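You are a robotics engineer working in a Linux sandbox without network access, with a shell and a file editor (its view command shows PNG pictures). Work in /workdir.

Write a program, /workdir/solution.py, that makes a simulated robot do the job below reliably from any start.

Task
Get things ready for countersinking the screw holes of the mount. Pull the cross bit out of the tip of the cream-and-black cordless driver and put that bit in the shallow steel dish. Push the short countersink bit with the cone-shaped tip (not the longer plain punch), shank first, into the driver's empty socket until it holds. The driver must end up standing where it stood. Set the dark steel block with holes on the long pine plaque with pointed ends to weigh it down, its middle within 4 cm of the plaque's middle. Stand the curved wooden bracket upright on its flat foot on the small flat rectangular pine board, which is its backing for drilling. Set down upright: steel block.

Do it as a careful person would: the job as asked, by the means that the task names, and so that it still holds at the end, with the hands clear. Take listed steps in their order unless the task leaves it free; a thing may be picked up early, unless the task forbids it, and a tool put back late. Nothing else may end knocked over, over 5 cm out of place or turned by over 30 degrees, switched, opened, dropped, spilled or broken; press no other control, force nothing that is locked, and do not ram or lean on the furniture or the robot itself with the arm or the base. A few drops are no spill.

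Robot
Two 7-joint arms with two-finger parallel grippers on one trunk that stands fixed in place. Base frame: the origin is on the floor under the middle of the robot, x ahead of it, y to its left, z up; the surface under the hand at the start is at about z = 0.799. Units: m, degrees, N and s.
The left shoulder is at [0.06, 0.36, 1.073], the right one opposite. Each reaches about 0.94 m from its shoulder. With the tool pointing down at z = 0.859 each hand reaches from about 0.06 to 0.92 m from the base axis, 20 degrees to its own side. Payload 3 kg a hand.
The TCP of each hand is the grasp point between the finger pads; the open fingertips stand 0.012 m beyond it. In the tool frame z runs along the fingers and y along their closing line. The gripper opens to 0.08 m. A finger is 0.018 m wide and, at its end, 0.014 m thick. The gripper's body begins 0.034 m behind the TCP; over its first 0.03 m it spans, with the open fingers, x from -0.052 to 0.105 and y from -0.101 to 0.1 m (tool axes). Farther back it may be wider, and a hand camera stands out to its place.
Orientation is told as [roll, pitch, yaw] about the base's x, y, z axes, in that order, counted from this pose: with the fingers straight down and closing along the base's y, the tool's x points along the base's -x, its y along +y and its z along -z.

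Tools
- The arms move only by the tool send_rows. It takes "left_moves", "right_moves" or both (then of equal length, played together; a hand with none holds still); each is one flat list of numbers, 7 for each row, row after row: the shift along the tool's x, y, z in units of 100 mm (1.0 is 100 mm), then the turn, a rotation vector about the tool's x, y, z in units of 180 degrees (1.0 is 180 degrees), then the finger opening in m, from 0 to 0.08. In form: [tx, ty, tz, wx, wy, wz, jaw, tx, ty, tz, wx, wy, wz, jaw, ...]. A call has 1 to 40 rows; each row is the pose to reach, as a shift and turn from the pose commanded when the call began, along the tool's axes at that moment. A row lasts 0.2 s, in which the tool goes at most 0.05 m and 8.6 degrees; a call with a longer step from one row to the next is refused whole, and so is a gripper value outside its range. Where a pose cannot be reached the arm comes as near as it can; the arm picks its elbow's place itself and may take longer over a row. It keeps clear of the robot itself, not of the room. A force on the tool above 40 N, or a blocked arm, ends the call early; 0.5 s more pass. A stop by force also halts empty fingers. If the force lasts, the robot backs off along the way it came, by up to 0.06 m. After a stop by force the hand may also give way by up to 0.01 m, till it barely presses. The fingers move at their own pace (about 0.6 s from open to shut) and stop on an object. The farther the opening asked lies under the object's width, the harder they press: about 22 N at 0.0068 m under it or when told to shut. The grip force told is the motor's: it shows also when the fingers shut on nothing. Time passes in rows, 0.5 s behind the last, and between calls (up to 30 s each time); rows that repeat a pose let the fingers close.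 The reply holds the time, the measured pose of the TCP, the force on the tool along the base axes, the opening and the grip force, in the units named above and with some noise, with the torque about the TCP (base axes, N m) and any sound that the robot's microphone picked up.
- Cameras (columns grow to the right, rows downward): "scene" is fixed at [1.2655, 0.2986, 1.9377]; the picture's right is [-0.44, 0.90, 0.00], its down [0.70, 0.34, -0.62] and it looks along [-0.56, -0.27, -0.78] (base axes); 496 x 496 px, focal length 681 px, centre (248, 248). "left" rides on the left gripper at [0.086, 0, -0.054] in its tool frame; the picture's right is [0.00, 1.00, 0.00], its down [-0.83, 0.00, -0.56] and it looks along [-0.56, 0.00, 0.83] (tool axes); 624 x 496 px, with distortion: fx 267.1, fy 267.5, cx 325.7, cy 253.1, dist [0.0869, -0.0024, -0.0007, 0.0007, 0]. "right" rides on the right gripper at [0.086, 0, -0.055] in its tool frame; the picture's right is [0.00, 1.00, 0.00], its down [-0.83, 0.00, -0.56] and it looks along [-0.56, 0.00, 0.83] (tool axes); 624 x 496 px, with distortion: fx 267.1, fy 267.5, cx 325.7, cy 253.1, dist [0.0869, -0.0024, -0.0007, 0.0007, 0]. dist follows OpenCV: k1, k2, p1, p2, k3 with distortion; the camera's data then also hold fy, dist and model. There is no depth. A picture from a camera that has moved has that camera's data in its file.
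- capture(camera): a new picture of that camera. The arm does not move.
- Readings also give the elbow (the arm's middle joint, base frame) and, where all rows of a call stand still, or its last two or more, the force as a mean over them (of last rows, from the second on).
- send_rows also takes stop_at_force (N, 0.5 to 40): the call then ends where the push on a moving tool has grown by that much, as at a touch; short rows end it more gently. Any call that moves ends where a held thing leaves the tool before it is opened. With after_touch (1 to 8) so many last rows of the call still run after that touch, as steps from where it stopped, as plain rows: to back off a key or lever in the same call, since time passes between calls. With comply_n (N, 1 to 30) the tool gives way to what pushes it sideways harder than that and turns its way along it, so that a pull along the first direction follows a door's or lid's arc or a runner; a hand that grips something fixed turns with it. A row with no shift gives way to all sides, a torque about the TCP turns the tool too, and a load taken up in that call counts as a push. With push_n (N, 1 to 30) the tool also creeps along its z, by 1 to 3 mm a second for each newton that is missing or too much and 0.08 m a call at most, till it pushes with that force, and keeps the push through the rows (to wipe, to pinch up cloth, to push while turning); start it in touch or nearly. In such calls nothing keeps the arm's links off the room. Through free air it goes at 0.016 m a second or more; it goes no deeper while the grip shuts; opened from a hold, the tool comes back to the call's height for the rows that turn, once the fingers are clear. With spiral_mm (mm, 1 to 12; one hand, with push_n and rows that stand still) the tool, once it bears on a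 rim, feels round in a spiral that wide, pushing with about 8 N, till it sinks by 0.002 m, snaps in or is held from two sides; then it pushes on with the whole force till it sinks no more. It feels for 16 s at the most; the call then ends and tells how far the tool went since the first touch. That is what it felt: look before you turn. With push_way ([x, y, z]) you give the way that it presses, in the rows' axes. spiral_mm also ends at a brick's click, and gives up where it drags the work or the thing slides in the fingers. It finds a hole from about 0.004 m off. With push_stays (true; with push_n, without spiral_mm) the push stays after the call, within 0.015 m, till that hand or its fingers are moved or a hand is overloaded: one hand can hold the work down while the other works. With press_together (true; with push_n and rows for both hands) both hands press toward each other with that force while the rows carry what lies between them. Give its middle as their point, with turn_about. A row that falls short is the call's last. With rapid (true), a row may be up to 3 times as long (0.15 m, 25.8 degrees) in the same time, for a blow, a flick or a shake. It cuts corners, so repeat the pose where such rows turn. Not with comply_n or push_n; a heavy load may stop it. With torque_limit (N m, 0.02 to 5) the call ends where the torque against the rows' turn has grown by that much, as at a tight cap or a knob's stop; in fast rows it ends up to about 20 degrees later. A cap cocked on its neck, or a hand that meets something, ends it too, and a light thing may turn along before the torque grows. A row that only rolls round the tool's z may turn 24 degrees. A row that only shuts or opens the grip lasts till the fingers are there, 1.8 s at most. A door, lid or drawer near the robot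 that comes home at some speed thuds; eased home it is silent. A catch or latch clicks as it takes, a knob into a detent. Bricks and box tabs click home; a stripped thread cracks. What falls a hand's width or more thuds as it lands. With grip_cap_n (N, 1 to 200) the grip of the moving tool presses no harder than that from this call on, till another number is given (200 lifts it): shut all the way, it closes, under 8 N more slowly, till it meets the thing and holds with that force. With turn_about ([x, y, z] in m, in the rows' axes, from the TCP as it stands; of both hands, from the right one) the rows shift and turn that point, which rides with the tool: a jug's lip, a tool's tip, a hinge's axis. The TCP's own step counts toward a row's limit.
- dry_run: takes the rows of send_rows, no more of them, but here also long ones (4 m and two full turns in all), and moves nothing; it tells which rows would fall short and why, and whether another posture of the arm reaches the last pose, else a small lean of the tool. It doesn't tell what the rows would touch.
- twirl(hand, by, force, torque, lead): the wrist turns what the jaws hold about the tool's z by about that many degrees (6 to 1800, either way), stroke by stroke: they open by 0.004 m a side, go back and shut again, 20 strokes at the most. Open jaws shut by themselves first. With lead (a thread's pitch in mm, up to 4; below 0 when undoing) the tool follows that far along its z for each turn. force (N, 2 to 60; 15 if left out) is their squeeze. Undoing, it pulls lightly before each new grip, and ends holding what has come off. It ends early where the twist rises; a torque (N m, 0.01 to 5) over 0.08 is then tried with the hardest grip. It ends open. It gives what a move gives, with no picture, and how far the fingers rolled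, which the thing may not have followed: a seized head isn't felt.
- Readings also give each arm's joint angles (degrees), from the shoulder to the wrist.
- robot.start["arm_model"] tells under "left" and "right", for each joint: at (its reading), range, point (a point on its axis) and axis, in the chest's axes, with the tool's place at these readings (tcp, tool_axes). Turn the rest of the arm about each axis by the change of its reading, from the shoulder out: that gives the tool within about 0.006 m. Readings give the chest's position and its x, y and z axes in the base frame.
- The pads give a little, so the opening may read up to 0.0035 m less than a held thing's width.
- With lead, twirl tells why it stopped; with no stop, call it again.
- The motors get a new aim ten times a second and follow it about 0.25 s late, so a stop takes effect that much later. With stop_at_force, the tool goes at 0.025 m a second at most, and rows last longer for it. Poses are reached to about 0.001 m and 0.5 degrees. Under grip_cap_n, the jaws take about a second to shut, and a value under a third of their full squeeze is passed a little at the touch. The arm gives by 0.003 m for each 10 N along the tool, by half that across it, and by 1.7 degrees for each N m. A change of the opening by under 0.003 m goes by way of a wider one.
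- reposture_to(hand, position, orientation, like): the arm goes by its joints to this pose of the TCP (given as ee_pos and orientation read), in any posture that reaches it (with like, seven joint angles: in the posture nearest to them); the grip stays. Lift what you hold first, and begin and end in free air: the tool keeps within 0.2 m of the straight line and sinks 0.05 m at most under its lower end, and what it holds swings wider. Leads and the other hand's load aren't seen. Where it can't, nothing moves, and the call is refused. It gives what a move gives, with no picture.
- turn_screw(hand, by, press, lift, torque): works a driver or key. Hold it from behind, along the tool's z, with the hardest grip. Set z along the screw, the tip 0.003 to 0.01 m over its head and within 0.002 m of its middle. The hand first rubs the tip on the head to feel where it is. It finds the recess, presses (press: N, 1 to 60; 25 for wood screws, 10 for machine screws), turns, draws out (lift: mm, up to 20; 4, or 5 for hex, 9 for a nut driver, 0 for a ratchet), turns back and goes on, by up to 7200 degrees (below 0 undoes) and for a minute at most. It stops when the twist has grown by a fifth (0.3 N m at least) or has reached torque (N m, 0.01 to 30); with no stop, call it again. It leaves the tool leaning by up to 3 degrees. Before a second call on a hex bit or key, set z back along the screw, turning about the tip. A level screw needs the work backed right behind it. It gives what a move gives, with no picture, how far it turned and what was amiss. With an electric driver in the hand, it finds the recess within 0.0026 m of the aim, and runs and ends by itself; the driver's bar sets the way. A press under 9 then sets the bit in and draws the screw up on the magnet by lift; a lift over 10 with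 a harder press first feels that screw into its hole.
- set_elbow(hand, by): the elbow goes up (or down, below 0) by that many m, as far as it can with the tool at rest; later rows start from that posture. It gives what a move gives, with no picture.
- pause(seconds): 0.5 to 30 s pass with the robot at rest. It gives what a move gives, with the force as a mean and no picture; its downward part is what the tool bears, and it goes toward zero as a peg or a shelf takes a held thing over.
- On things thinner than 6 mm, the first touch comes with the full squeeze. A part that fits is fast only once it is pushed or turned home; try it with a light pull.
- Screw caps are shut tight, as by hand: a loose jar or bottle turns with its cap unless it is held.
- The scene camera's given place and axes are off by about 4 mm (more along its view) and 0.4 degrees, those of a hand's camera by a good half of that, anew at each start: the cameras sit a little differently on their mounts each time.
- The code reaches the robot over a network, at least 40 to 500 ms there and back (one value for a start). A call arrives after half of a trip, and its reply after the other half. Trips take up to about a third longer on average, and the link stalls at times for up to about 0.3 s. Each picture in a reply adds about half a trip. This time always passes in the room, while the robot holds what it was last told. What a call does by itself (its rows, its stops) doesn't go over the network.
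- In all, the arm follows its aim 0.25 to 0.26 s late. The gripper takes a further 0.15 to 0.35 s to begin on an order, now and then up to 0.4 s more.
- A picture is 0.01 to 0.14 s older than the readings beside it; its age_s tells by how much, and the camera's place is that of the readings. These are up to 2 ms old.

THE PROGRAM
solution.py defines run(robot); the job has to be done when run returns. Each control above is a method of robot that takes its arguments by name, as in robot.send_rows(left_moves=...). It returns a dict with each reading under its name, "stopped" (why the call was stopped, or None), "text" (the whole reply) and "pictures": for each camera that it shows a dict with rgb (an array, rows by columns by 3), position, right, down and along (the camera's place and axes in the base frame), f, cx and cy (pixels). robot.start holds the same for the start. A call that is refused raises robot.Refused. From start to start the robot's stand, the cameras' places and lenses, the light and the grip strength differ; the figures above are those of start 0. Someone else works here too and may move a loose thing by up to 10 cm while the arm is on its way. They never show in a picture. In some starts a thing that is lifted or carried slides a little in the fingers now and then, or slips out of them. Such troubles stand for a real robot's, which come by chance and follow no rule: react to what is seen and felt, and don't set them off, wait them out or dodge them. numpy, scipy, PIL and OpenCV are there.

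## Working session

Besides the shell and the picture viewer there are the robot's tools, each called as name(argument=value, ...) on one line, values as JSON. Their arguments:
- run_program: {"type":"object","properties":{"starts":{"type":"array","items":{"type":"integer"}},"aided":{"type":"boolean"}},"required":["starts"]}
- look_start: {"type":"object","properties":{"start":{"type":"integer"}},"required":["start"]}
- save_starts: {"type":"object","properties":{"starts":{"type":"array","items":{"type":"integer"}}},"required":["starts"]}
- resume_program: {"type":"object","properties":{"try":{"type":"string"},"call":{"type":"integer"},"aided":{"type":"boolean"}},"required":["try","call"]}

Start 0 reads:
time_s: 0.0
left_ee_pos: [0.5166, 0.2689, 1.1931]
left_orientation: [0.0, 0.0, 0.0]
left_force: [-0.4, -0.4, -0.3]
left_moment: [-0.01, 0.0, 0.02]
left_opening: 0.0798
left_grasp_force: 0.0
left_joint angles: [6.6, -17.3, 4.0, 119.3, 1.2, 78.0, 10.2]
left_elbow: [0.0455, 0.3569, 1.4007]
right_ee_pos: [0.6428, -0.2366, 1.2091]
right_orientation: [0.0, 0.0, 0.0]
right_force: [-0.6, -0.2, -0.2]
right_moment: [0.04, -0.02, 0.05]
right_opening: 0.0799
right_grasp_force: 0.1
right_joint angles: [7.6, 6.4, 4.7, 90.2, -0.5, 83.4, 12.3]
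right_elbow: [0.1744, -0.3385, 1.376]
chest position: [-0.0001, -0.0001, 1.073]
chest axes: [[1.0, -0.0002, 0.0], [0.0002, 1.0, 0.0], [0.0, 0.0, 1.0]]
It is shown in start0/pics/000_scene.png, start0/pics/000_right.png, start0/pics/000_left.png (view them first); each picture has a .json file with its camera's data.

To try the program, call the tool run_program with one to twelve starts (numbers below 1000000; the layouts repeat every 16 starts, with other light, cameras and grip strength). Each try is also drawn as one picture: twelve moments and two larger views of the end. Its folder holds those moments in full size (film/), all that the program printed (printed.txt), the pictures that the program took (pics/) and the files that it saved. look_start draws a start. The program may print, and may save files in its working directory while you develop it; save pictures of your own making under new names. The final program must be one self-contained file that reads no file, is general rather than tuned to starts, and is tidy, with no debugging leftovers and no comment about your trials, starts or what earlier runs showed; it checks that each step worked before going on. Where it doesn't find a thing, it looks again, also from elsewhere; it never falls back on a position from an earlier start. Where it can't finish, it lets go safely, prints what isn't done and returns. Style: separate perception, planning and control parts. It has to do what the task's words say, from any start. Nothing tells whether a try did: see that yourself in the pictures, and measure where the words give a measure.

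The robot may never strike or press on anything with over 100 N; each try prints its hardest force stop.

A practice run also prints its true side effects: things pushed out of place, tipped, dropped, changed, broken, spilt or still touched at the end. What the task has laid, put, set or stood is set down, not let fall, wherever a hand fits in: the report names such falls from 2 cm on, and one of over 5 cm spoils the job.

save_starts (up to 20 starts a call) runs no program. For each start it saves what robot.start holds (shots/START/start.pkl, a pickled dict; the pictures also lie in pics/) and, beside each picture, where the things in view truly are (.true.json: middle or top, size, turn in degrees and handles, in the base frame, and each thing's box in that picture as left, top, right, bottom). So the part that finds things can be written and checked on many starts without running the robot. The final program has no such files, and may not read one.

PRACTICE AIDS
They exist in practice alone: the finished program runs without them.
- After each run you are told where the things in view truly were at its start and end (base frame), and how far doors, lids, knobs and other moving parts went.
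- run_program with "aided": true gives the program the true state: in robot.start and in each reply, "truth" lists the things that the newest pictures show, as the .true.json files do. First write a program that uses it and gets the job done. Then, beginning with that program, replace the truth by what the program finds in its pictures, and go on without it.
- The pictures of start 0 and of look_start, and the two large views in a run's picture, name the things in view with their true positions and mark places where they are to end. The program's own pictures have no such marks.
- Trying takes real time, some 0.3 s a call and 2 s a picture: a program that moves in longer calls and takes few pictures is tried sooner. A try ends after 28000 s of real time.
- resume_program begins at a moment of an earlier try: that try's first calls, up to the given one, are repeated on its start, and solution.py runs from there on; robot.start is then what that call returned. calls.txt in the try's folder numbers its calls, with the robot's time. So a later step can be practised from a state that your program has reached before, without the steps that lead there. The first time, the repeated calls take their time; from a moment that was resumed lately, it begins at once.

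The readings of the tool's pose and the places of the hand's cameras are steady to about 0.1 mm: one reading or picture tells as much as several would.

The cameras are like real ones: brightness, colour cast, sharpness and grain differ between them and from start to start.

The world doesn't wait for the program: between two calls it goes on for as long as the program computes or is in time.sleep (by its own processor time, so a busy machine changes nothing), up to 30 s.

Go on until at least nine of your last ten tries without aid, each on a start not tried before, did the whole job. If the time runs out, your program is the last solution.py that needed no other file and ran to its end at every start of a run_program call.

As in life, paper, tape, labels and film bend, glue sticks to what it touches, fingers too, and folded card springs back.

```bash
cd /workdir; ls -laR . | head -50; cat start0/pics/*.json; nproc; free -g; python3 -c "import cv2, scipy, numpy; print(cv2.__version__, scipy.__version__, numpy.__version__)"; pip list 2>/dev/null
```

```text
.:
total 16
drwxr-xr-x  4 agent agent 4096 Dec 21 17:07 .
drwxr-xr-x 22 root  root  4096 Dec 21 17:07 ..
drwxr-xr-x  2 agent agent 4096 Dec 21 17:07 pics
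drwxr-xr-x  3 agent agent 4096 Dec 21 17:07 start0

./pics:
total 8
drwxr-xr-x 2 agent agent 4096 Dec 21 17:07 .
drwxr-xr-x 4 agent agent 4096 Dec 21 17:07 ..

./start0:
total 12
drwxr-xr-x 3 agent agent 4096 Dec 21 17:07 .
drwxr-xr-x 4 agent agent 4096 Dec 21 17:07 ..
drwxr-xr-x 2 agent agent 4096 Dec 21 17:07 pics

./start0/pics:
total 1224
drwxr-xr-x 2 agent agent   4096 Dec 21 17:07 .
drwxr-xr-x 3 agent agent   4096 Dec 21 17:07 ..
-rw-r--r-- 1 agent agent    272 Jan  1  1970 000_left.json
-rw-r--r-- 1 agent agent 391287 Jan  1  1970 000_left.png
-rw-r--r-- 1 agent agent    272 Jan  1  1970 000_right.json
-rw-r--r-- 1 agent agent 411371 Jan  1  1970 000_right.png
-rw-r--r-- 1 agent agent    197 Jan  1  1970 000_scene.json
-rw-r--r-- 1 agent agent 424621 Jan  1  1970 000_scene.png
{"position": [0.4303, 0.2686, 1.2469], "right": [-0.0013, 1.0, -0.0], "down": [0.8271, 0.0011, 0.5621], "along": [0.5621, 0.0007, -0.8271], "f": 267.1, "cx": 325.7, "cy": 253.1, "fy": 267.5, "dist": [0.0869, -0.0024, -0.0007, 0.0007, 0], "model": "radial", "age_s": 0.085}{"position": [0.5575, -0.2371, 1.264], "right": [-0.0015, 1.0, 0.0001], "down": [0.827, 0.0012, 0.5623], "along": [0.5623, 0.0009, -0.827], "f": 267.1, "cx": 325.7, "cy": 253.1, "fy": 267.5, "dist": [0.0869, -0.0024, -0.0007, 0.0007, 0], "model": "radial", "age_s": 0.106}{"position": [1.2655, 0.2986, 1.9377], "right": [-0.4368, 0.8996, 0.0], "down": [0.7032, 0.3414, -0.6237], "along": [-0.561, -0.2724, -0.7817], "f": 681.4, "cx": 248.0, "cy": 248.0, "age_s": 0.114}2
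               total        used        free      shared  buff/cache   available
Mem:               3           0           3           0           0           3
Swap:              0           0           0
4.12.0 1.16.1 2.3.5
```

View /workdir/start0/pics/000_scene.png

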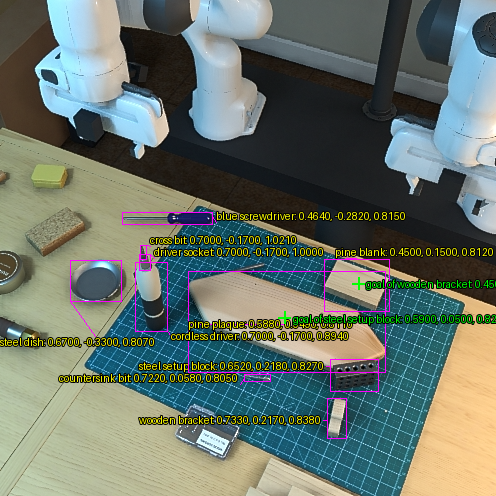

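View /workdir/start0/pics/000_right.png

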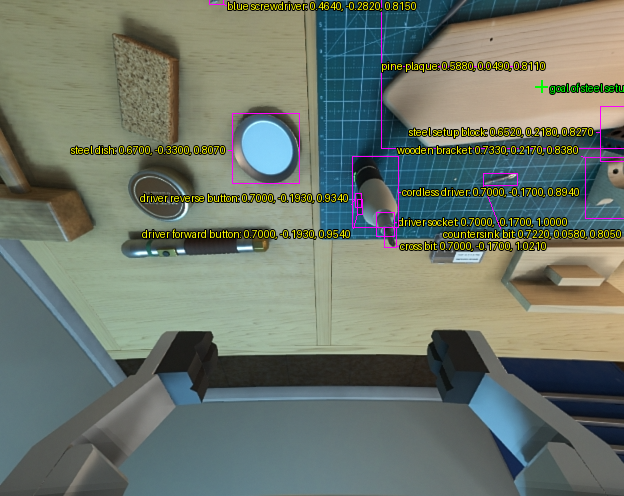

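View /workdir/start0/pics/000_left.png

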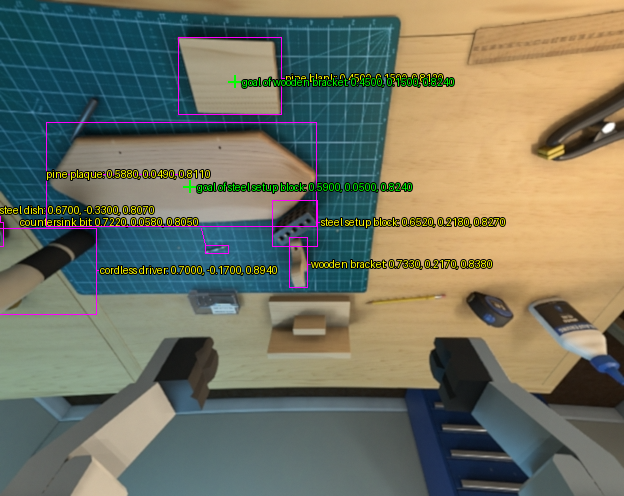

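save_starts(starts=[0,1,2,3,4,5,6,7,8,9,10,11,12,13,14,15])

```text
shots/0: start.pkl, pics/000_scene.true.json, pics/000_right.true.json, pics/000_left.true.json
shots/1: start.pkl, pics/000_scene.true.json, pics/000_right.true.json, pics/000_left.true.json
shots/2: start.pkl, pics/000_scene.true.json, pics/000_right.true.json, pics/000_left.true.json
shots/3: start.pkl, pics/000_scene.true.json, pics/000_right.true.json, pics/000_left.true.json
shots/4: start.pkl, pics/000_scene.true.json, pics/000_right.true.json, pics/000_left.true.json
shots/5: start.pkl, pics/000_scene.true.json, pics/000_right.true.json, pics/000_left.true.json
shots/6: start.pkl, pics/000_scene.true.json, pics/000_right.true.json, pics/000_left.true.json
shots/7: start.pkl, pics/000_scene.true.json, pics/000_right.true.json, pics/000_left.true.json
shots/8: start.pkl, pics/000_scene.true.json, pics/000_right.true.json, pics/000_left.true.json
shots/9: start.pkl, pics/000_scene.true.json, pics/000_right.true.json, pics/000_left.true.json
shots/10: start.pkl, pics/000_scene.true.json, pics/000_right.true.json, pics/000_left.true.json
shots/11: start.pkl, pics/000_scene.true.json, pics/000_right.true.json, pics/000_left.true.json
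shots/12: start.pkl, pics/000_scene.true.json, pics/000_right.true.json, pics/000_left.true.json
shots/13: start.pkl, pics/000_scene.true.json, pics/000_right.true.json, pics/000_left.true.json
shots/14: start.pkl, pics/000_scene.true.json, pics/000_right.true.json, pics/000_left.true.json
shots/15: start.pkl, pics/000_scene.true.json, pics/000_right.true.json, pics/000_left.true.json
```

```bash
cd /workdir; ls -la shots/0 shots/0/pics; cat shots/0/pics/000_scene.true.json; echo; python3 -c "
import pickle
d=pickle.load(open('shots/0/start.pkl','rb'))
for k,v in d.items():
    if k=='pictures':
        for c,p in v.items():
            print(c,{a:(b.shape if hasattr(b,'shape') else b) for a,b in p.items()})
    else: print(k,':',v)
"
```

```text
shots/0:
total 2552
drwxr-xr-x  3 agent agent    4096 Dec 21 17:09 .
drwxr-xr-x 18 agent agent    4096 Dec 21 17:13 ..
drwxr-xr-x  2 agent agent    4096 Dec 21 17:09 pics
-rw-r--r--  1 agent agent 2599905 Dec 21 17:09 start.pkl

shots/0/pics:
total 1224
drwxr-xr-x 2 agent agent   4096 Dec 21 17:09 .
drwxr-xr-x 3 agent agent   4096 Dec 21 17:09 ..
-rw-r--r-- 1 agent agent    272 Jan  1  1970 000_left.json
-rw-r--r-- 1 agent agent 392264 Jan  1  1970 000_left.png
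-rw-r--r-- 1 agent agent   2158 Jan  1  1970 000_left.true.json
-rw-r--r-- 1 agent agent    272 Jan  1  1970 000_right.json
-rw-r--r-- 1 agent agent 407075 Jan  1  1970 000_right.png
-rw-r--r-- 1 agent agent   2278 Jan  1  1970 000_right.true.json
-rw-r--r-- 1 agent agent    197 Jan  1  1970 000_scene.json
-rw-r--r-- 1 agent agent 416724 Jan  1  1970 000_scene.png
-rw-r--r-- 1 agent agent   2251 Jan  1  1970 000_scene.true.json
{"time_s": 0.0, "things": [{"name": "driver socket", "centre": [0.7, -0.17, 1.0], "moves": "turns", "axis": [0.0, 0.0, 1.0], "pivot": [0.7, -0.17, 0.988], "now": 0.0, "shut_open": [0.0, 360.0], "box": [139, 254, 150, 270]}, {"name": "steel dish", "top": [0.67, -0.33, 0.801], "size": [0.056, 0.056], "yaw": -90.0}, {"name": "countersink bit", "centre": [0.722, 0.058, 0.805], "size": [0.006, 0.007, 0.048], "yaw": 101.0, "tilt": 90, "foot_top_z": [0.802, 0.808], "box": [244, 374, 270, 381]}, {"name": "steel setup block", "centre": [0.652, 0.218, 0.827], "size": [0.076, 0.025, 0.051], "yaw": -55.0, "tilt": 0, "foot_top_z": [0.802, 0.853], "box": [330, 359, 378, 391]}, {"name": "pine plaque", "centre": [0.588, 0.049, 0.811], "size": [0.422, 0.155, 0.019], "yaw": -90.0, "tilt": 0, "foot_top_z": [0.802, 0.821], "box": [188, 271, 385, 372]}, {"name": "wooden bracket", "centre": [0.733, 0.217, 0.838], "size": [0.07, 0.019, 0.072], "yaw": 11.0, "tilt": 0, "foot_top_z": [0.802, 0.874], "box": [327, 398, 346, 438]}, {"name": "pine blank", "centre": [0.45, 0.15, 0.812], "size": [0.11, 0.075, 0.019], "yaw": -90.0, "tilt": 1, "foot_top_z": [0.802, 0.822], "box": [324, 259, 389, 311]}, {"name": "cross bit", "centre": [0.7, -0.17, 1.021], "size": [0.006, 0.007, 0.05], "yaw": -90.0, "tilt": 0, "foot_top_z": [0.996, 1.046], "box": [140, 245, 146, 259]}, {"name": "driver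 forward button", "centre": [0.7, -0.193, 0.954], "handles": [[0.7, -0.195, 0.954]], "moves": "slides", "axis": [0.0, 1.0, 0.0], "now": -0.0, "shut_open": [0.0, 0.003]}, {"name": "driver reverse button", "centre": [0.7, -0.193, 0.934], "handles": [[0.7, -0.195, 0.934]], "moves": "slides", "axis": [0.0, 1.0, 0.0], "now": -0.0, "shut_open": [0.0, 0.003]}, {"name": "cordless driver", "centre": [0.7, -0.17, 0.894], "size": [0.041, 0.041, 0.185], "yaw": -90.0, "tilt": 0, "foot_top_z": [0.802, 0.987], "box": [135, 262, 167, 331]}, {"name": "steel dish", "centre": [0.67, -0.33, 0.807], "size": [0.104, 0.101, 0.016], "yaw": -90.0, "tilt": 0, "foot_top_z": [0.799, 0.815], "box": [70, 260, 121, 301]}, {"name": "blue screwdriver", "centre": [0.464, -0.282, 0.815], "size": [0.026, 0.026, 0.197], "yaw": 26.0, "tilt": 90, "foot_top_z": [0.799, 0.83], "box": [122, 212, 212, 224]}]}
stopped : None
text : time_s: 0.0
left_ee_pos: [0.5166, 0.2689, 1.1931]
left_orientation: [0.0, 0.0, 0.0]
left_force: [-0.4, -0.4, -0.3]
left_moment: [-0.01, 0.0, 0.02]
left_opening: 0.0798
left_grasp_force: 0.0
left_joint angles: [6.6, -17.3, 4.0, 119.3, 1.2, 78.0, 10.2]
left_elbow: [0.0455, 0.3569, 1.4007]
right_ee_pos: [0.6428, -0.2366, 1.2091]
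right_orientation: [0.0, 0.0, 0.0]
right_force: [-0.6, -0.2, -0.2]
right_moment: [0.04, -0.02, 0.05]
right_opening: 0.0799
right_grasp_force: 0.1
right_joint angles: [7.6, 6.4, 4.7, 90.2, -0.5, 83.4, 12.3]
right_elbow: [0.1744, -0.3385, 1.376]
chest position: [-0.0001, -0.0001, 1.073]
chest axes: [[1.0, -0.0002, 0.0], [0.0002, 1.0, 0.0], [0.0, 0.0, 1.0]]
time_s : 0.0
left_ee_pos : [0.5166, 0.2689, 1.1931]
left_orientation : [0.0, 0.0, 0.0]
left_force : [-0.4, -0.4, -0.3]
left_moment : [-0.01, 0.0, 0.02]
left_opening : 0.0798
left_grasp_force : 0.0
left_joint angles : [6.6, -17.3, 4.0, 119.3, 1.2, 78.0, 10.2]
left_elbow : [0.0455, 0.3569, 1.4007]
right_ee_pos : [0.6428, -0.2366, 1.2091]
right_orientation : [0.0, 0.0, 0.0]
right_force : [-0.6, -0.2, -0.2]
right_moment : [0.04, -0.02, 0.05]
right_opening : 0.0799
right_grasp_force : 0.1
right_joint angles : [7.6, 6.4, 4.7, 90.2, -0.5, 83.4, 12.3]
right_elbow : [0.1744, -0.3385, 1.376]
chest position : [-0.0001, -0.0001, 1.073]
chest axes : [[1.0, -0.0002, 0.0], [0.0002, 1.0, 0.0], [0.0, 0.0, 1.0]]
scene {'position': (3,), 'right': (3,), 'down': (3,), 'along': (3,), 'f': 681.4, 'cx': 248.0, 'cy': 248.0, 'age_s': 0.114, 'rgb': (496, 496, 3)}
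right {'position': (3,), 'right': (3,), 'down': (3,), 'along': (3,), 'f': 267.1, 'cx': 325.7, 'cy': 253.1, 'fy': 267.5, 'dist': (5,), 'model': 'radial', 'age_s': 0.106, 'rgb': (496, 624, 3)}
left {'position': (3,), 'right': (3,), 'down': (3,), 'along': (3,), 'f': 267.1, 'cx': 325.7, 'cy': 253.1, 'fy': 267.5, 'dist': (5,), 'model': 'radial', 'age_s': 0.085, 'rgb': (496, 624, 3)}
arm_model : {'left': {'at': [6.63, -17.33, 4.01, 119.29, 1.22, 78.01, 10.2], 'range': [[-164.0, 164.0], [-99.0, 99.0], [-164.0, 164.0], [6.0, 174.0], [-164.0, 164.0], [-33.0, 179.0], [-209.0, 119.0]], 'point': [[0.06, 0.36, 0.0], [0.06, 0.36, 0.0], [-0.0335, 0.3709, 0.3017], [0.0439, 0.3561, 0.3262], [0.4301, 0.2847, 0.3271], [0.4301, 0.2847, 0.3271], [0.5167, 0.2691, 0.2201]], 'axis': [[0.0, 0.0, -1.0], [0.1155, 0.9933, 0.0], [0.2959, -0.0344, -0.9546], [0.1816, 0.9832, 0.0208], [-0.9627, 0.1734, 0.2078], [0.1773, 0.9842, 0.0], [0.0, 0.0001, 1.0]], 'slides': [False, False, False, False, False, False, False], 'tcp': [0.5167, 0.2691, 0.1201], 'tool_axes': [[-1.0, 0.0002, 0.0], [0.0002, 1.0, -0.0001], [0.0, -0.0001, -1.0]]}, 'right': {'at': [7.56, 6.36, 4.73, 90.22, -0.53, 83.43, 12.34], 'range': [[-164.0, 164.0], [-99.0, 99.0], [-164.0, 164.0], [6.0, 174.0], [-164.0, 164.0], [-33.0, 179.0], [-209.0, 119.0]], 'point': [[0.06, -0.36, 0.0], [0.06, -0.36, 0.0], [0.0947, -0.3554, 0.3141], [0.1748, -0.3379, 0.3049], [0.5569, -0.2552, 0.343], [0.5569, -0.2552, 0.343], [0.6429, -0.2364, 0.236]], 'axis': [[0.0, 0.0, 1.0], [-0.1316, 0.9913, 0.0], [0.1098, 0.0146, 0.9938], [-0.2125, 0.9771, 0.0091], [0.9705, 0.2121, -0.1142], [-0.2135, 0.9769, 0.0], [0.0001, 0.0, -1.0]], 'slides': [False, False, False, False, False, False, False], 'tcp': [0.6429, -0.2364, 0.136], 'tool_axes': [[-1.0, 0.0001, -0.0001], [0.0001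, 1.0, 0.0], [0.0001, 0.0, -1.0]]}}
```

```bash
cd /workdir; mkdir -p tools view; cat > tools/summ.py <<'E'
import json,glob,pickle,sys
import numpy as np
for s in range(16):
    th={}
    for c in ['scene','right','left']:
        for t in json.load(open(f'shots/{s}/pics/000_{c}.true.json'))['things']:
            if 'centre' in t: th.setdefault(t['name'],t)
    d=pickle.load(open(f'shots/{s}/start.pkl','rb'))
    print('---',s,d['left_ee_pos'],d['right_ee_pos'],d['chest position'],d['pictures']['scene']['position'],d['pictures']['scene']['f'],d['pictures']['left']['f'],d['pictures']['left']['rgb'].shape, d['pictures']['scene']['rgb'].shape)
    for n in sorted(th):
        t=th[n]
        if 'button' in n and 'reverse' in n: continue
        print('   ',n,t['centre'],t.get('size'),t.get('yaw'),t.get('tilt'),t.get('foot_top_z'))
E
python3 tools/summ.py
python3 -c "
from PIL import Image
for k in range(4):
    im=Image.new('RGB',(992,992))
    for i in range(4):
        im.paste(Image.open(f'shots/{k*4+i}/pics/000_scene.png'),((i%2)*496,(i//2)*496))
    im.save(f'view/sc{k}.png')
"
```

```text
--- 0 [0.5166, 0.2689, 1.1931] [0.6428, -0.2366, 1.2091] [-0.0001, -0.0001, 1.073] [1.2655 0.2986 1.9377] 681.4 267.1 (496, 624, 3) (496, 496, 3)
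    blue screwdriver [0.464, -0.282, 0.815] [0.026, 0.026, 0.197] 26.0 90 [0.799, 0.83]
    cordless driver [0.7, -0.17, 0.894] [0.041, 0.041, 0.185] -90.0 0 [0.802, 0.987]
    countersink bit [0.722, 0.058, 0.805] [0.006, 0.007, 0.048] 101.0 90 [0.802, 0.808]
    cross bit [0.7, -0.17, 1.021] [0.006, 0.007, 0.05] -90.0 0 [0.996, 1.046]
    driver forward button [0.7, -0.193, 0.954] None None None None
    driver socket [0.7, -0.17, 1.0] None None None None
    pine blank [0.45, 0.15, 0.812] [0.11, 0.075, 0.019] -90.0 1 [0.802, 0.822]
    pine plaque [0.588, 0.049, 0.811] [0.422, 0.155, 0.019] -90.0 0 [0.802, 0.821]
    steel dish [0.67, -0.33, 0.807] [0.104, 0.101, 0.016] -90.0 0 [0.799, 0.815]
    steel setup block [0.652, 0.218, 0.827] [0.076, 0.025, 0.051] -55.0 0 [0.802, 0.853]
    wooden bracket [0.733, 0.217, 0.838] [0.07, 0.019, 0.072] 11.0 0 [0.802, 0.874]
--- 1 [0.5692, 0.2896, 1.1631] [0.5216, -0.1375, 1.2474] [0.0001, 0.0, 1.073] [ 1.1742 -0.0575  1.5252] 532.5 267.1 (496, 624, 3) (496, 496, 3)
    cordless driver [0.65, -0.12, 0.894] [0.041, 0.041, 0.185] -90.0 0 [0.802, 0.987]
    countersink bit [0.672, 0.108, 0.805] [0.006, 0.007, 0.048] 101.0 90 [0.802, 0.808]
    cross bit [0.65, -0.12, 1.021] [0.006, 0.007, 0.05] -90.0 0 [0.996, 1.046]
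    cutting mat [0.566, 0.107, 0.8] [0.609, 0.452, 0.003] -90.0 0 [0.799, 0.802]
    driver forward button [0.65, -0.143, 0.954] None None None None
    driver socket [0.65, -0.12, 1.0] None None None None
    pine blank [0.4, 0.2, 0.812] [0.11, 0.075, 0.019] -90.0 1 [0.802, 0.822]
    pine plaque [0.538, 0.099, 0.811] [0.422, 0.155, 0.019] -90.0 0 [0.802, 0.821]
    slotted pine stand [0.853, 0.285, 0.843] [0.18, 0.1, 0.089] -90.0 0 [0.799, 0.888]
    steel setup block [0.602, 0.268, 0.827] [0.076, 0.025, 0.051] -55.0 0 [0.802, 0.853]
    wooden bracket [0.683, 0.267, 0.838] [0.07, 0.019, 0.072] 11.0 0 [0.802, 0.874]
--- 2 [0.6472, 0.2632, 1.1988] [0.5206, -0.2355, 1.1554] [0.0001, 0.0, 1.0729] [1.1128 0.0576 1.6017] 487.5 267.1 (496, 624, 3) (496, 496, 3)
    blue screwdriver [0.414, -0.282, 0.815] [0.026, 0.026, 0.197] 26.0 90 [0.799, 0.83]
    centre punch [0.458, -0.072, 0.806] [0.008, 0.008, 0.082] 42.0 90 [0.801, 0.811]
    cordless driver [0.65, -0.17, 0.894] [0.041, 0.041, 0.185] -90.0 0 [0.802, 0.987]
    countersink bit [0.672, 0.058, 0.805] [0.006, 0.007, 0.048] 101.0 90 [0.802, 0.808]
    cross bit [0.65, -0.17, 1.021] [0.006, 0.007, 0.05] -90.0 0 [0.996, 1.046]
    driver forward button [0.65, -0.193, 0.954] None None None None
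    driver socket [0.65, -0.17, 1.0] None None None None
    pine blank [0.4, 0.15, 0.812] [0.11, 0.075, 0.019] -90.0 1 [0.802, 0.822]
    pine plaque [0.538, 0.049, 0.811] [0.422, 0.155, 0.019] -90.0 0 [0.802, 0.821]
    sanding block [0.55, -0.48, 0.814] [0.11, 0.062, 0.03] -20.0 0 [0.799, 0.829]
    slotted pine stand [0.853, 0.235, 0.843] [0.18, 0.1, 0.089] -90.0 0 [0.799, 0.888]
    steel dish [0.62, -0.33, 0.807] [0.104, 0.101, 0.016] -90.0 0 [0.799, 0.815]
    steel setup block [0.602, 0.218, 0.827] [0.076, 0.025, 0.051] -55.0 0 [0.802, 0.853]
    wooden bracket [0.683, 0.217, 0.838] [0.07, 0.019, 0.072] 11.0 0 [0.802, 0.874]
--- 3 [0.5867, 0.2739, 1.1945] [0.6377, -0.2878, 1.1536] [-0.0001, -0.0, 1.0731] [ 1.1367 -0.2745  1.6004] 570.1 267.1 (496, 624, 3) (496, 496, 3)
    blue screwdriver [0.464, -0.282, 0.815] [0.026, 0.026, 0.197] 26.0 90 [0.799, 0.83]
    cordless driver [0.7, -0.17, 0.894] [0.041, 0.041, 0.185] -90.0 0 [0.802, 0.987]
    countersink bit [0.722, 0.058, 0.805] [0.006, 0.007, 0.048] 101.0 90 [0.802, 0.808]
    cross bit [0.7, -0.17, 1.021] [0.006, 0.007, 0.05] -90.0 0 [0.996, 1.046]
    driver forward button [0.7, -0.193, 0.954] None None None None
    driver socket [0.7, -0.17, 1.0] None None None None
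    paste wax tin [0.74, -0.51, 0.816] [0.084, 0.084, 0.034] -90.0 0 [0.799, 0.833]
    paste wax tin lid [0.74, -0.51, 0.83] [0.091, 0.089, 0.011] -90.0 0 [0.825, 0.836]
    pine blank [0.45, 0.15, 0.812] [0.11, 0.075, 0.019] -90.0 1 [0.802, 0.822]
    pine plaque [0.588, 0.049, 0.811] [0.422, 0.155, 0.019] -90.0 0 [0.802, 0.821]
    sanding block [0.6, -0.48, 0.814] [0.11, 0.062, 0.03] -20.0 0 [0.799, 0.829]
    steel dish [0.67, -0.33, 0.807] [0.104, 0.101, 0.016] -90.0 0 [0.799, 0.815]
    steel setup block [0.652, 0.218, 0.827] [0.076, 0.025, 0.051] -55.0 0 [0.802, 0.853]
    wooden bracket [0.733, 0.217, 0.838] [0.07, 0.019, 0.072] 11.0 0 [0.802, 0.874]
--- 4 [0.6223, 0.3192, 1.2279] [0.6155, -0.1449, 1.2255] [-0.0, 0.0003, 1.073] [1.3439 0.3564 1.8055] 681.4 267.1 (496, 624, 3) (496, 496, 3)
    cordless driver [0.65, -0.12, 0.894] [0.041, 0.041, 0.185] -90.0 0 [0.802, 0.987]
    countersink bit [0.672, 0.108, 0.805] [0.006, 0.007, 0.048] 101.0 90 [0.802, 0.808]
    cross bit [0.65, -0.12, 1.021] [0.006, 0.007, 0.05] -90.0 0 [0.996, 1.046]
    driver forward button [0.65, -0.143, 0.954] None None None None
    driver socket [0.65, -0.12, 1.0] None None None None
    pine blank [0.4, 0.2, 0.812] [0.11, 0.075, 0.019] -90.0 1 [0.802, 0.822]
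    pine plaque [0.538, 0.099, 0.811] [0.422, 0.155, 0.019] -90.0 0 [0.802, 0.821]
    steel dish [0.62, -0.28, 0.807] [0.104, 0.101, 0.016] -90.0 0 [0.799, 0.815]
    steel setup block [0.602, 0.268, 0.827] [0.076, 0.025, 0.051] -55.0 0 [0.802, 0.853]
    wooden bracket [0.683, 0.267, 0.838] [0.07, 0.019, 0.072] 11.0 0 [0.802, 0.874]
--- 5 [0.5663, 0.2854, 1.2478] [0.4897, -0.2541, 1.2239] [-0.0001, 0.0, 1.073] [0.9955 0.1315 1.7156] 583.7 267.1 (496, 624, 3) (496, 496, 3)
    blue screwdriver [0.414, -0.282, 0.815] [0.026, 0.026, 0.197] 26.0 90 [0.799, 0.83]
    cordless driver [0.65, -0.17, 0.894] [0.041, 0.041, 0.185] -90.0 0 [0.802, 0.987]
    countersink bit [0.672, 0.058, 0.805] [0.006, 0.007, 0.048] 101.0 90 [0.802, 0.808]
    cross bit [0.65, -0.17, 1.021] [0.006, 0.007, 0.05] -90.0 0 [0.996, 1.046]
    driver forward button [0.65, -0.193, 0.954] None None None None
    driver socket [0.65, -0.17, 1.0] None None None None
    pine blank [0.4, 0.15, 0.812] [0.11, 0.075, 0.019] -90.0 1 [0.802, 0.822]
    pine plaque [0.538, 0.049, 0.811] [0.422, 0.155, 0.019] -90.0 0 [0.802, 0.821]
    steel dish [0.62, -0.33, 0.807] [0.104, 0.101, 0.016] -90.0 0 [0.799, 0.815]
    steel setup block [0.602, 0.218, 0.827] [0.076, 0.025, 0.051] -55.0 0 [0.802, 0.853]
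    wooden bracket [0.683, 0.217, 0.838] [0.07, 0.019, 0.072] 11.0 0 [0.802, 0.874]
--- 6 [0.5975, 0.2153, 1.2254] [0.6322, -0.1998, 1.2307] [0.0001, 0.0001, 1.0729] [ 1.2355 -0.2259  1.4771] 571.6 267.1 (496, 624, 3) (496, 496, 3)
    cordless driver [0.7, -0.17, 0.894] [0.041, 0.041, 0.185] -90.0 0 [0.802, 0.987]
    countersink bit [0.722, 0.058, 0.805] [0.006, 0.007, 0.048] 101.0 90 [0.802, 0.808]
    cross bit [0.7, -0.17, 1.021] [0.006, 0.007, 0.05] -90.0 0 [0.996, 1.046]
    driver forward button [0.7, -0.193, 0.954] None None None None
    driver socket [0.7, -0.17, 1.0] None None None None
    pine blank [0.45, 0.15, 0.812] [0.11, 0.075, 0.019] -90.0 1 [0.802, 0.822]
    pine plaque [0.588, 0.049, 0.811] [0.422, 0.155, 0.019] -90.0 0 [0.802, 0.821]
    steel dish [0.67, -0.33, 0.807] [0.104, 0.101, 0.016] -90.0 0 [0.799, 0.815]
    steel setup block [0.652, 0.218, 0.827] [0.076, 0.025, 0.051] -55.0 0 [0.802, 0.853]
    wooden bracket [0.733, 0.217, 0.838] [0.07, 0.019, 0.072] 11.0 0 [0.802, 0.874]
--- 7 [0.6301, 0.2872, 1.1554] [0.6157, -0.1888, 1.1889] [0.0001, 0.0001, 1.0731] [1.4302 0.2581 1.7265] 681.4 267.1 (496, 624, 3) (496, 496, 3)
    blue screwdriver [0.414, -0.232, 0.815] [0.026, 0.026, 0.197] 26.0 90 [0.799, 0.83]
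    cordless driver [0.65, -0.12, 0.894] [0.041, 0.041, 0.185] -90.0 0 [0.802, 0.987]
    countersink bit [0.672, 0.108, 0.805] [0.006, 0.007, 0.048] 101.0 90 [0.802, 0.808]
    cross bit [0.65, -0.12, 1.021] [0.006, 0.007, 0.05] -90.0 0 [0.996, 1.046]
    cutting mat [0.566, 0.107, 0.8] [0.609, 0.452, 0.003] -90.0 0 [0.799, 0.802]
    driver forward button [0.65, -0.143, 0.954] None None None None
    driver socket [0.65, -0.12, 1.0] None None None None
    pine blank [0.4, 0.2, 0.812] [0.11, 0.075, 0.019] -90.0 1 [0.802, 0.822]
    pine plaque [0.538, 0.099, 0.811] [0.422, 0.155, 0.019] -90.0 0 [0.802, 0.821]
    screw case lid [0.809, 0.076, 0.82] None None None None
    slotted pine stand [0.853, 0.285, 0.843] [0.18, 0.1, 0.089] -90.0 0 [0.799, 0.888]
    steel dish [0.62, -0.28, 0.807] [0.104, 0.101, 0.016] -90.0 0 [0.799, 0.815]
    steel setup block [0.602, 0.268, 0.827] [0.076, 0.025, 0.051] -55.0 0 [0.802, 0.853]
    wooden bracket [0.683, 0.267, 0.838] [0.07, 0.019, 0.072] 11.0 0 [0.802, 0.874]
--- 8 [0.5805, 0.1837, 1.2439] [0.6043, -0.2083, 1.1809] [0.0, 0.0001, 1.0729] [0.2238 0.6396 1.5563] 524.8 267.1 (496, 624, 3) (496, 496, 3)
    blue screwdriver [0.414, -0.282, 0.815] [0.026, 0.026, 0.197] 26.0 90 [0.799, 0.83]
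    centre punch [0.458, -0.072, 0.806] [0.008, 0.008, 0.082] 42.0 90 [0.801, 0.811]
    cordless driver [0.65, -0.17, 0.894] [0.041, 0.041, 0.185] -90.0 0 [0.802, 0.987]
    countersink bit [0.672, 0.058, 0.805] [0.006, 0.007, 0.048] 101.0 90 [0.802, 0.808]
    cross bit [0.65, -0.17, 1.021] [0.006, 0.007, 0.05] -90.0 0 [0.996, 1.046]
    driver forward button [0.65, -0.193, 0.954] None None None None
    driver socket [0.65, -0.17, 1.0] None None None None
    pine blank [0.4, 0.15, 0.812] [0.11, 0.075, 0.019] -90.0 1 [0.802, 0.822]
    pine plaque [0.538, 0.049, 0.811] [0.422, 0.155, 0.019] -90.0 0 [0.802, 0.821]
    screw case catch [0.776, -0.01, 0.817] None None None None
    steel dish [0.62, -0.33, 0.807] [0.104, 0.101, 0.016] -90.0 0 [0.799, 0.815]
    steel setup block [0.602, 0.218, 0.827] [0.076, 0.025, 0.051] -55.0 0 [0.802, 0.853]
    wooden bracket [0.683, 0.217, 0.838] [0.07, 0.019, 0.072] 11.0 0 [0.802, 0.874]
--- 9 [0.5684, 0.2194, 1.2544] [0.6436, -0.2265, 1.2188] [-0.0001, -0.0, 1.0732] [0.3165 0.6416 1.5689] 540.4 267.1 (496, 624, 3) (496, 496, 3)
    cordless driver [0.7, -0.17, 0.894] [0.041, 0.041, 0.185] -90.0 0 [0.802, 0.987]
    countersink bit [0.722, 0.058, 0.805] [0.006, 0.007, 0.048] 101.0 90 [0.802, 0.808]
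    cross bit [0.7, -0.17, 1.021] [0.006, 0.007, 0.05] -90.0 0 [0.996, 1.046]
    driver forward button [0.7, -0.193, 0.954] None None None None
    driver socket [0.7, -0.17, 1.0] None None None None
    pine blank [0.45, 0.15, 0.812] [0.11, 0.075, 0.019] -90.0 1 [0.802, 0.822]
    pine plaque [0.588, 0.049, 0.811] [0.422, 0.155, 0.019] -90.0 0 [0.802, 0.821]
    steel dish [0.67, -0.33, 0.807] [0.104, 0.101, 0.016] -90.0 0 [0.799, 0.815]
    steel setup block [0.652, 0.218, 0.827] [0.076, 0.025, 0.051] -55.0 0 [0.802, 0.853]
    wooden bracket [0.733, 0.217, 0.838] [0.07, 0.019, 0.072] 11.0 0 [0.802, 0.874]
--- 10 [0.4408, 0.2822, 1.2136] [0.5189, -0.1752, 1.1869] [0.0, 0.0001, 1.0729] [0.6467 0.5556 1.696 ] 530.8 267.1 (496, 624, 3) (496, 496, 3)
    blue screwdriver [0.414, -0.232, 0.815] [0.026, 0.026, 0.197] 26.0 90 [0.799, 0.83]
    centre punch [0.458, -0.022, 0.806] [0.008, 0.008, 0.082] 42.0 90 [0.801, 0.811]
    cordless driver [0.65, -0.12, 0.894] [0.041, 0.041, 0.185] -90.0 0 [0.802, 0.987]
    countersink bit [0.672, 0.108, 0.805] [0.006, 0.007, 0.048] 101.0 90 [0.802, 0.808]
    cross bit [0.65, -0.12, 1.021] [0.006, 0.007, 0.05] -90.0 0 [0.996, 1.046]
    driver forward button [0.65, -0.143, 0.954] None None None None
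    driver socket [0.65, -0.12, 1.0] None None None None
    pine blank [0.4, 0.2, 0.812] [0.11, 0.075, 0.019] -90.0 1 [0.802, 0.822]
    pine plaque [0.538, 0.099, 0.811] [0.422, 0.155, 0.019] -90.0 0 [0.802, 0.821]
    steel dish [0.62, -0.28, 0.807] [0.104, 0.101, 0.016] -90.0 0 [0.799, 0.815]
    steel setup block [0.602, 0.268, 0.827] [0.076, 0.025, 0.051] -55.0 0 [0.802, 0.853]
    wooden bracket [0.683, 0.267, 0.838] [0.07, 0.019, 0.072] 11.0 0 [0.802, 0.874]
--- 11 [0.5328, 0.2601, 1.1623] [0.4817, -0.2529, 1.1722] [-0.0, -0.0001, 1.0731] [ 0.1333 -0.7464  1.4971] 536.9 267.1 (496, 624, 3) (496, 496, 3)
    blue screwdriver [0.414, -0.282, 0.815] [0.026, 0.026, 0.197] 26.0 90 [0.799, 0.83]
    centre punch [0.458, -0.072, 0.806] [0.008, 0.008, 0.082] 42.0 90 [0.801, 0.811]
    cordless driver [0.65, -0.17, 0.894] [0.041, 0.041, 0.185] -90.0 0 [0.802, 0.987]
    countersink bit [0.672, 0.058, 0.805] [0.006, 0.007, 0.048] 101.0 90 [0.802, 0.808]
    cross bit [0.65, -0.17, 1.021] [0.006, 0.007, 0.05] -90.0 0 [0.996, 1.046]
    cutting mat [0.566, 0.057, 0.8] [0.609, 0.452, 0.003] -90.0 0 [0.799, 0.802]
    driver forward button [0.65, -0.193, 0.954] None None None None
    driver socket [0.65, -0.17, 1.0] None None None None
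    pine blank [0.4, 0.15, 0.812] [0.11, 0.075, 0.019] -90.0 1 [0.802, 0.822]
    pine plaque [0.538, 0.049, 0.811] [0.422, 0.155, 0.019] -90.0 0 [0.802, 0.821]
    sanding block [0.55, -0.48, 0.814] [0.11, 0.062, 0.03] -20.0 0 [0.799, 0.829]
    steel dish [0.62, -0.33, 0.807] [0.104, 0.101, 0.016] -90.0 0 [0.799, 0.815]
    steel setup block [0.602, 0.218, 0.827] [0.076, 0.025, 0.051] -55.0 0 [0.802, 0.853]
    wooden bracket [0.683, 0.217, 0.838] [0.07, 0.019, 0.072] 11.0 0 [0.802, 0.874]
--- 12 [0.5283, 0.2632, 1.2545] [0.4959, -0.1446, 1.2075] [-0.0001, -0.0001, 1.0729] [0.1817 0.6446 1.5927] 573.5 267.1 (496, 624, 3) (496, 496, 3)
    blue screwdriver [0.414, -0.232, 0.815] [0.026, 0.026, 0.197] 26.0 90 [0.799, 0.83]
    centre punch [0.458, -0.022, 0.806] [0.008, 0.008, 0.082] 42.0 90 [0.801, 0.811]
    cordless driver [0.65, -0.12, 0.894] [0.041, 0.041, 0.185] -90.0 0 [0.802, 0.987]
    countersink bit [0.672, 0.108, 0.805] [0.006, 0.007, 0.048] 101.0 90 [0.802, 0.808]
    cross bit [0.65, -0.12, 1.021] [0.006, 0.007, 0.05] -90.0 0 [0.996, 1.046]
    driver forward button [0.65, -0.143, 0.954] None None None None
    driver socket [0.65, -0.12, 1.0] None None None None
    pine blank [0.4, 0.2, 0.812] [0.11, 0.075, 0.019] -90.0 1 [0.802, 0.822]
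    pine plaque [0.538, 0.099, 0.811] [0.422, 0.155, 0.019] -90.0 0 [0.802, 0.821]
    steel dish [0.62, -0.28, 0.807] [0.104, 0.101, 0.016] -90.0 0 [0.799, 0.815]
    steel setup block [0.602, 0.268, 0.827] [0.076, 0.025, 0.051] -55.0 0 [0.802, 0.853]
    wooden bracket [0.683, 0.267, 0.838] [0.07, 0.019, 0.072] 11.0 0 [0.802, 0.874]
--- 13 [0.5208, 0.1905, 1.1722] [0.4865, -0.1697, 1.1699] [-0.0, 0.0001, 1.073] [ 0.9521 -0.4935  1.6049] 522.4 267.1 (496, 624, 3) (496, 496, 3)
    blue screwdriver [0.414, -0.282, 0.815] [0.026, 0.026, 0.197] 26.0 90 [0.799, 0.83]
    centre punch [0.458, -0.072, 0.806] [0.008, 0.008, 0.082] 42.0 90 [0.801, 0.811]
    cordless driver [0.65, -0.17, 0.894] [0.041, 0.041, 0.185] -90.0 0 [0.802, 0.987]
    countersink bit [0.672, 0.058, 0.805] [0.006, 0.007, 0.048] 101.0 90 [0.802, 0.808]
    cross bit [0.65, -0.17, 1.021] [0.006, 0.007, 0.05] -90.0 0 [0.996, 1.046]
    cutting mat [0.566, 0.057, 0.8] [0.609, 0.452, 0.003] -90.0 0 [0.799, 0.802]
    driver forward button [0.65, -0.193, 0.954] None None None None
    driver socket [0.65, -0.17, 1.0] None None None None
    pine blank [0.4, 0.15, 0.812] [0.11, 0.075, 0.019] -90.0 1 [0.802, 0.822]
    pine plaque [0.538, 0.049, 0.811] [0.422, 0.155, 0.019] -90.0 0 [0.802, 0.821]
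    steel dish [0.62, -0.33, 0.807] [0.104, 0.101, 0.016] -90.0 0 [0.799, 0.815]
    steel setup block [0.602, 0.218, 0.827] [0.076, 0.025, 0.051] -55.0 0 [0.802, 0.853]
    wooden bracket [0.683, 0.217, 0.838] [0.07, 0.019, 0.072] 11.0 0 [0.802, 0.874]
--- 14 [0.5367, 0.2911, 1.16] [0.5102, -0.1652, 1.2337] [-0.0001, 0.0001, 1.0728] [ 0.9052 -0.6386  1.5069] 507.9 267.1 (496, 624, 3) (496, 496, 3)
    blue screwdriver [0.414, -0.282, 0.815] [0.026, 0.026, 0.197] 26.0 90 [0.799, 0.83]
    centre punch [0.458, -0.072, 0.806] [0.008, 0.008, 0.082] 42.0 90 [0.801, 0.811]
    cordless driver [0.65, -0.17, 0.894] [0.041, 0.041, 0.185] -90.0 0 [0.802, 0.987]
    countersink bit [0.672, 0.058, 0.805] [0.006, 0.007, 0.048] 101.0 90 [0.802, 0.808]
    cross bit [0.65, -0.17, 1.021] [0.006, 0.007, 0.05] -90.0 0 [0.996, 1.046]
    cutting mat [0.566, 0.057, 0.8] [0.609, 0.452, 0.003] -90.0 0 [0.799, 0.802]
    driver forward button [0.65, -0.193, 0.954] None None None None
    driver socket [0.65, -0.17, 1.0] None None None None
    pine blank [0.4, 0.15, 0.812] [0.11, 0.075, 0.019] -90.0 1 [0.802, 0.822]
    pine plaque [0.538, 0.049, 0.811] [0.422, 0.155, 0.019] -90.0 0 [0.802, 0.821]
    steel setup block [0.602, 0.218, 0.827] [0.076, 0.025, 0.051] -55.0 0 [0.802, 0.853]
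    wooden bracket [0.683, 0.217, 0.838] [0.07, 0.019, 0.072] 11.0 0 [0.802, 0.874]
--- 15 [0.5644, 0.224, 1.1669] [0.5618, -0.2848, 1.2134] [-0.0, -0.0001, 1.0732] [1.1927 0.0905 1.4781] 527.5 267.1 (496, 624, 3) (496, 496, 3)
    blue screwdriver [0.414, -0.282, 0.815] [0.026, 0.026, 0.197] 26.0 90 [0.799, 0.83]
    cordless driver [0.65, -0.17, 0.894] [0.041, 0.041, 0.185] -90.0 0 [0.802, 0.987]
    countersink bit [0.672, 0.058, 0.805] [0.006, 0.007, 0.048] 101.0 90 [0.802, 0.808]
    cross bit [0.65, -0.17, 1.021] [0.006, 0.007, 0.05] -90.0 0 [0.996, 1.046]
    cutting mat [0.566, 0.057, 0.8] [0.609, 0.452, 0.003] -90.0 0 [0.799, 0.802]
    driver forward button [0.65, -0.193, 0.954] None None None None
    driver socket [0.65, -0.17, 1.0] None None None None
    pine blank [0.4, 0.15, 0.812] [0.11, 0.075, 0.019] -90.0 1 [0.802, 0.822]
    pine plaque [0.538, 0.049, 0.811] [0.422, 0.155, 0.019] -90.0 0 [0.802, 0.821]
    sanding block [0.55, -0.48, 0.814] [0.11, 0.062, 0.03] -20.0 0 [0.799, 0.829]
    steel dish [0.62, -0.33, 0.807] [0.104, 0.101, 0.016] -90.0 0 [0.799, 0.815]
    steel setup block [0.602, 0.218, 0.827] [0.076, 0.025, 0.051] -55.0 0 [0.802, 0.853]
    wooden bracket [0.683, 0.217, 0.838] [0.07, 0.019, 0.072] 11.0 0 [0.802, 0.874]
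```

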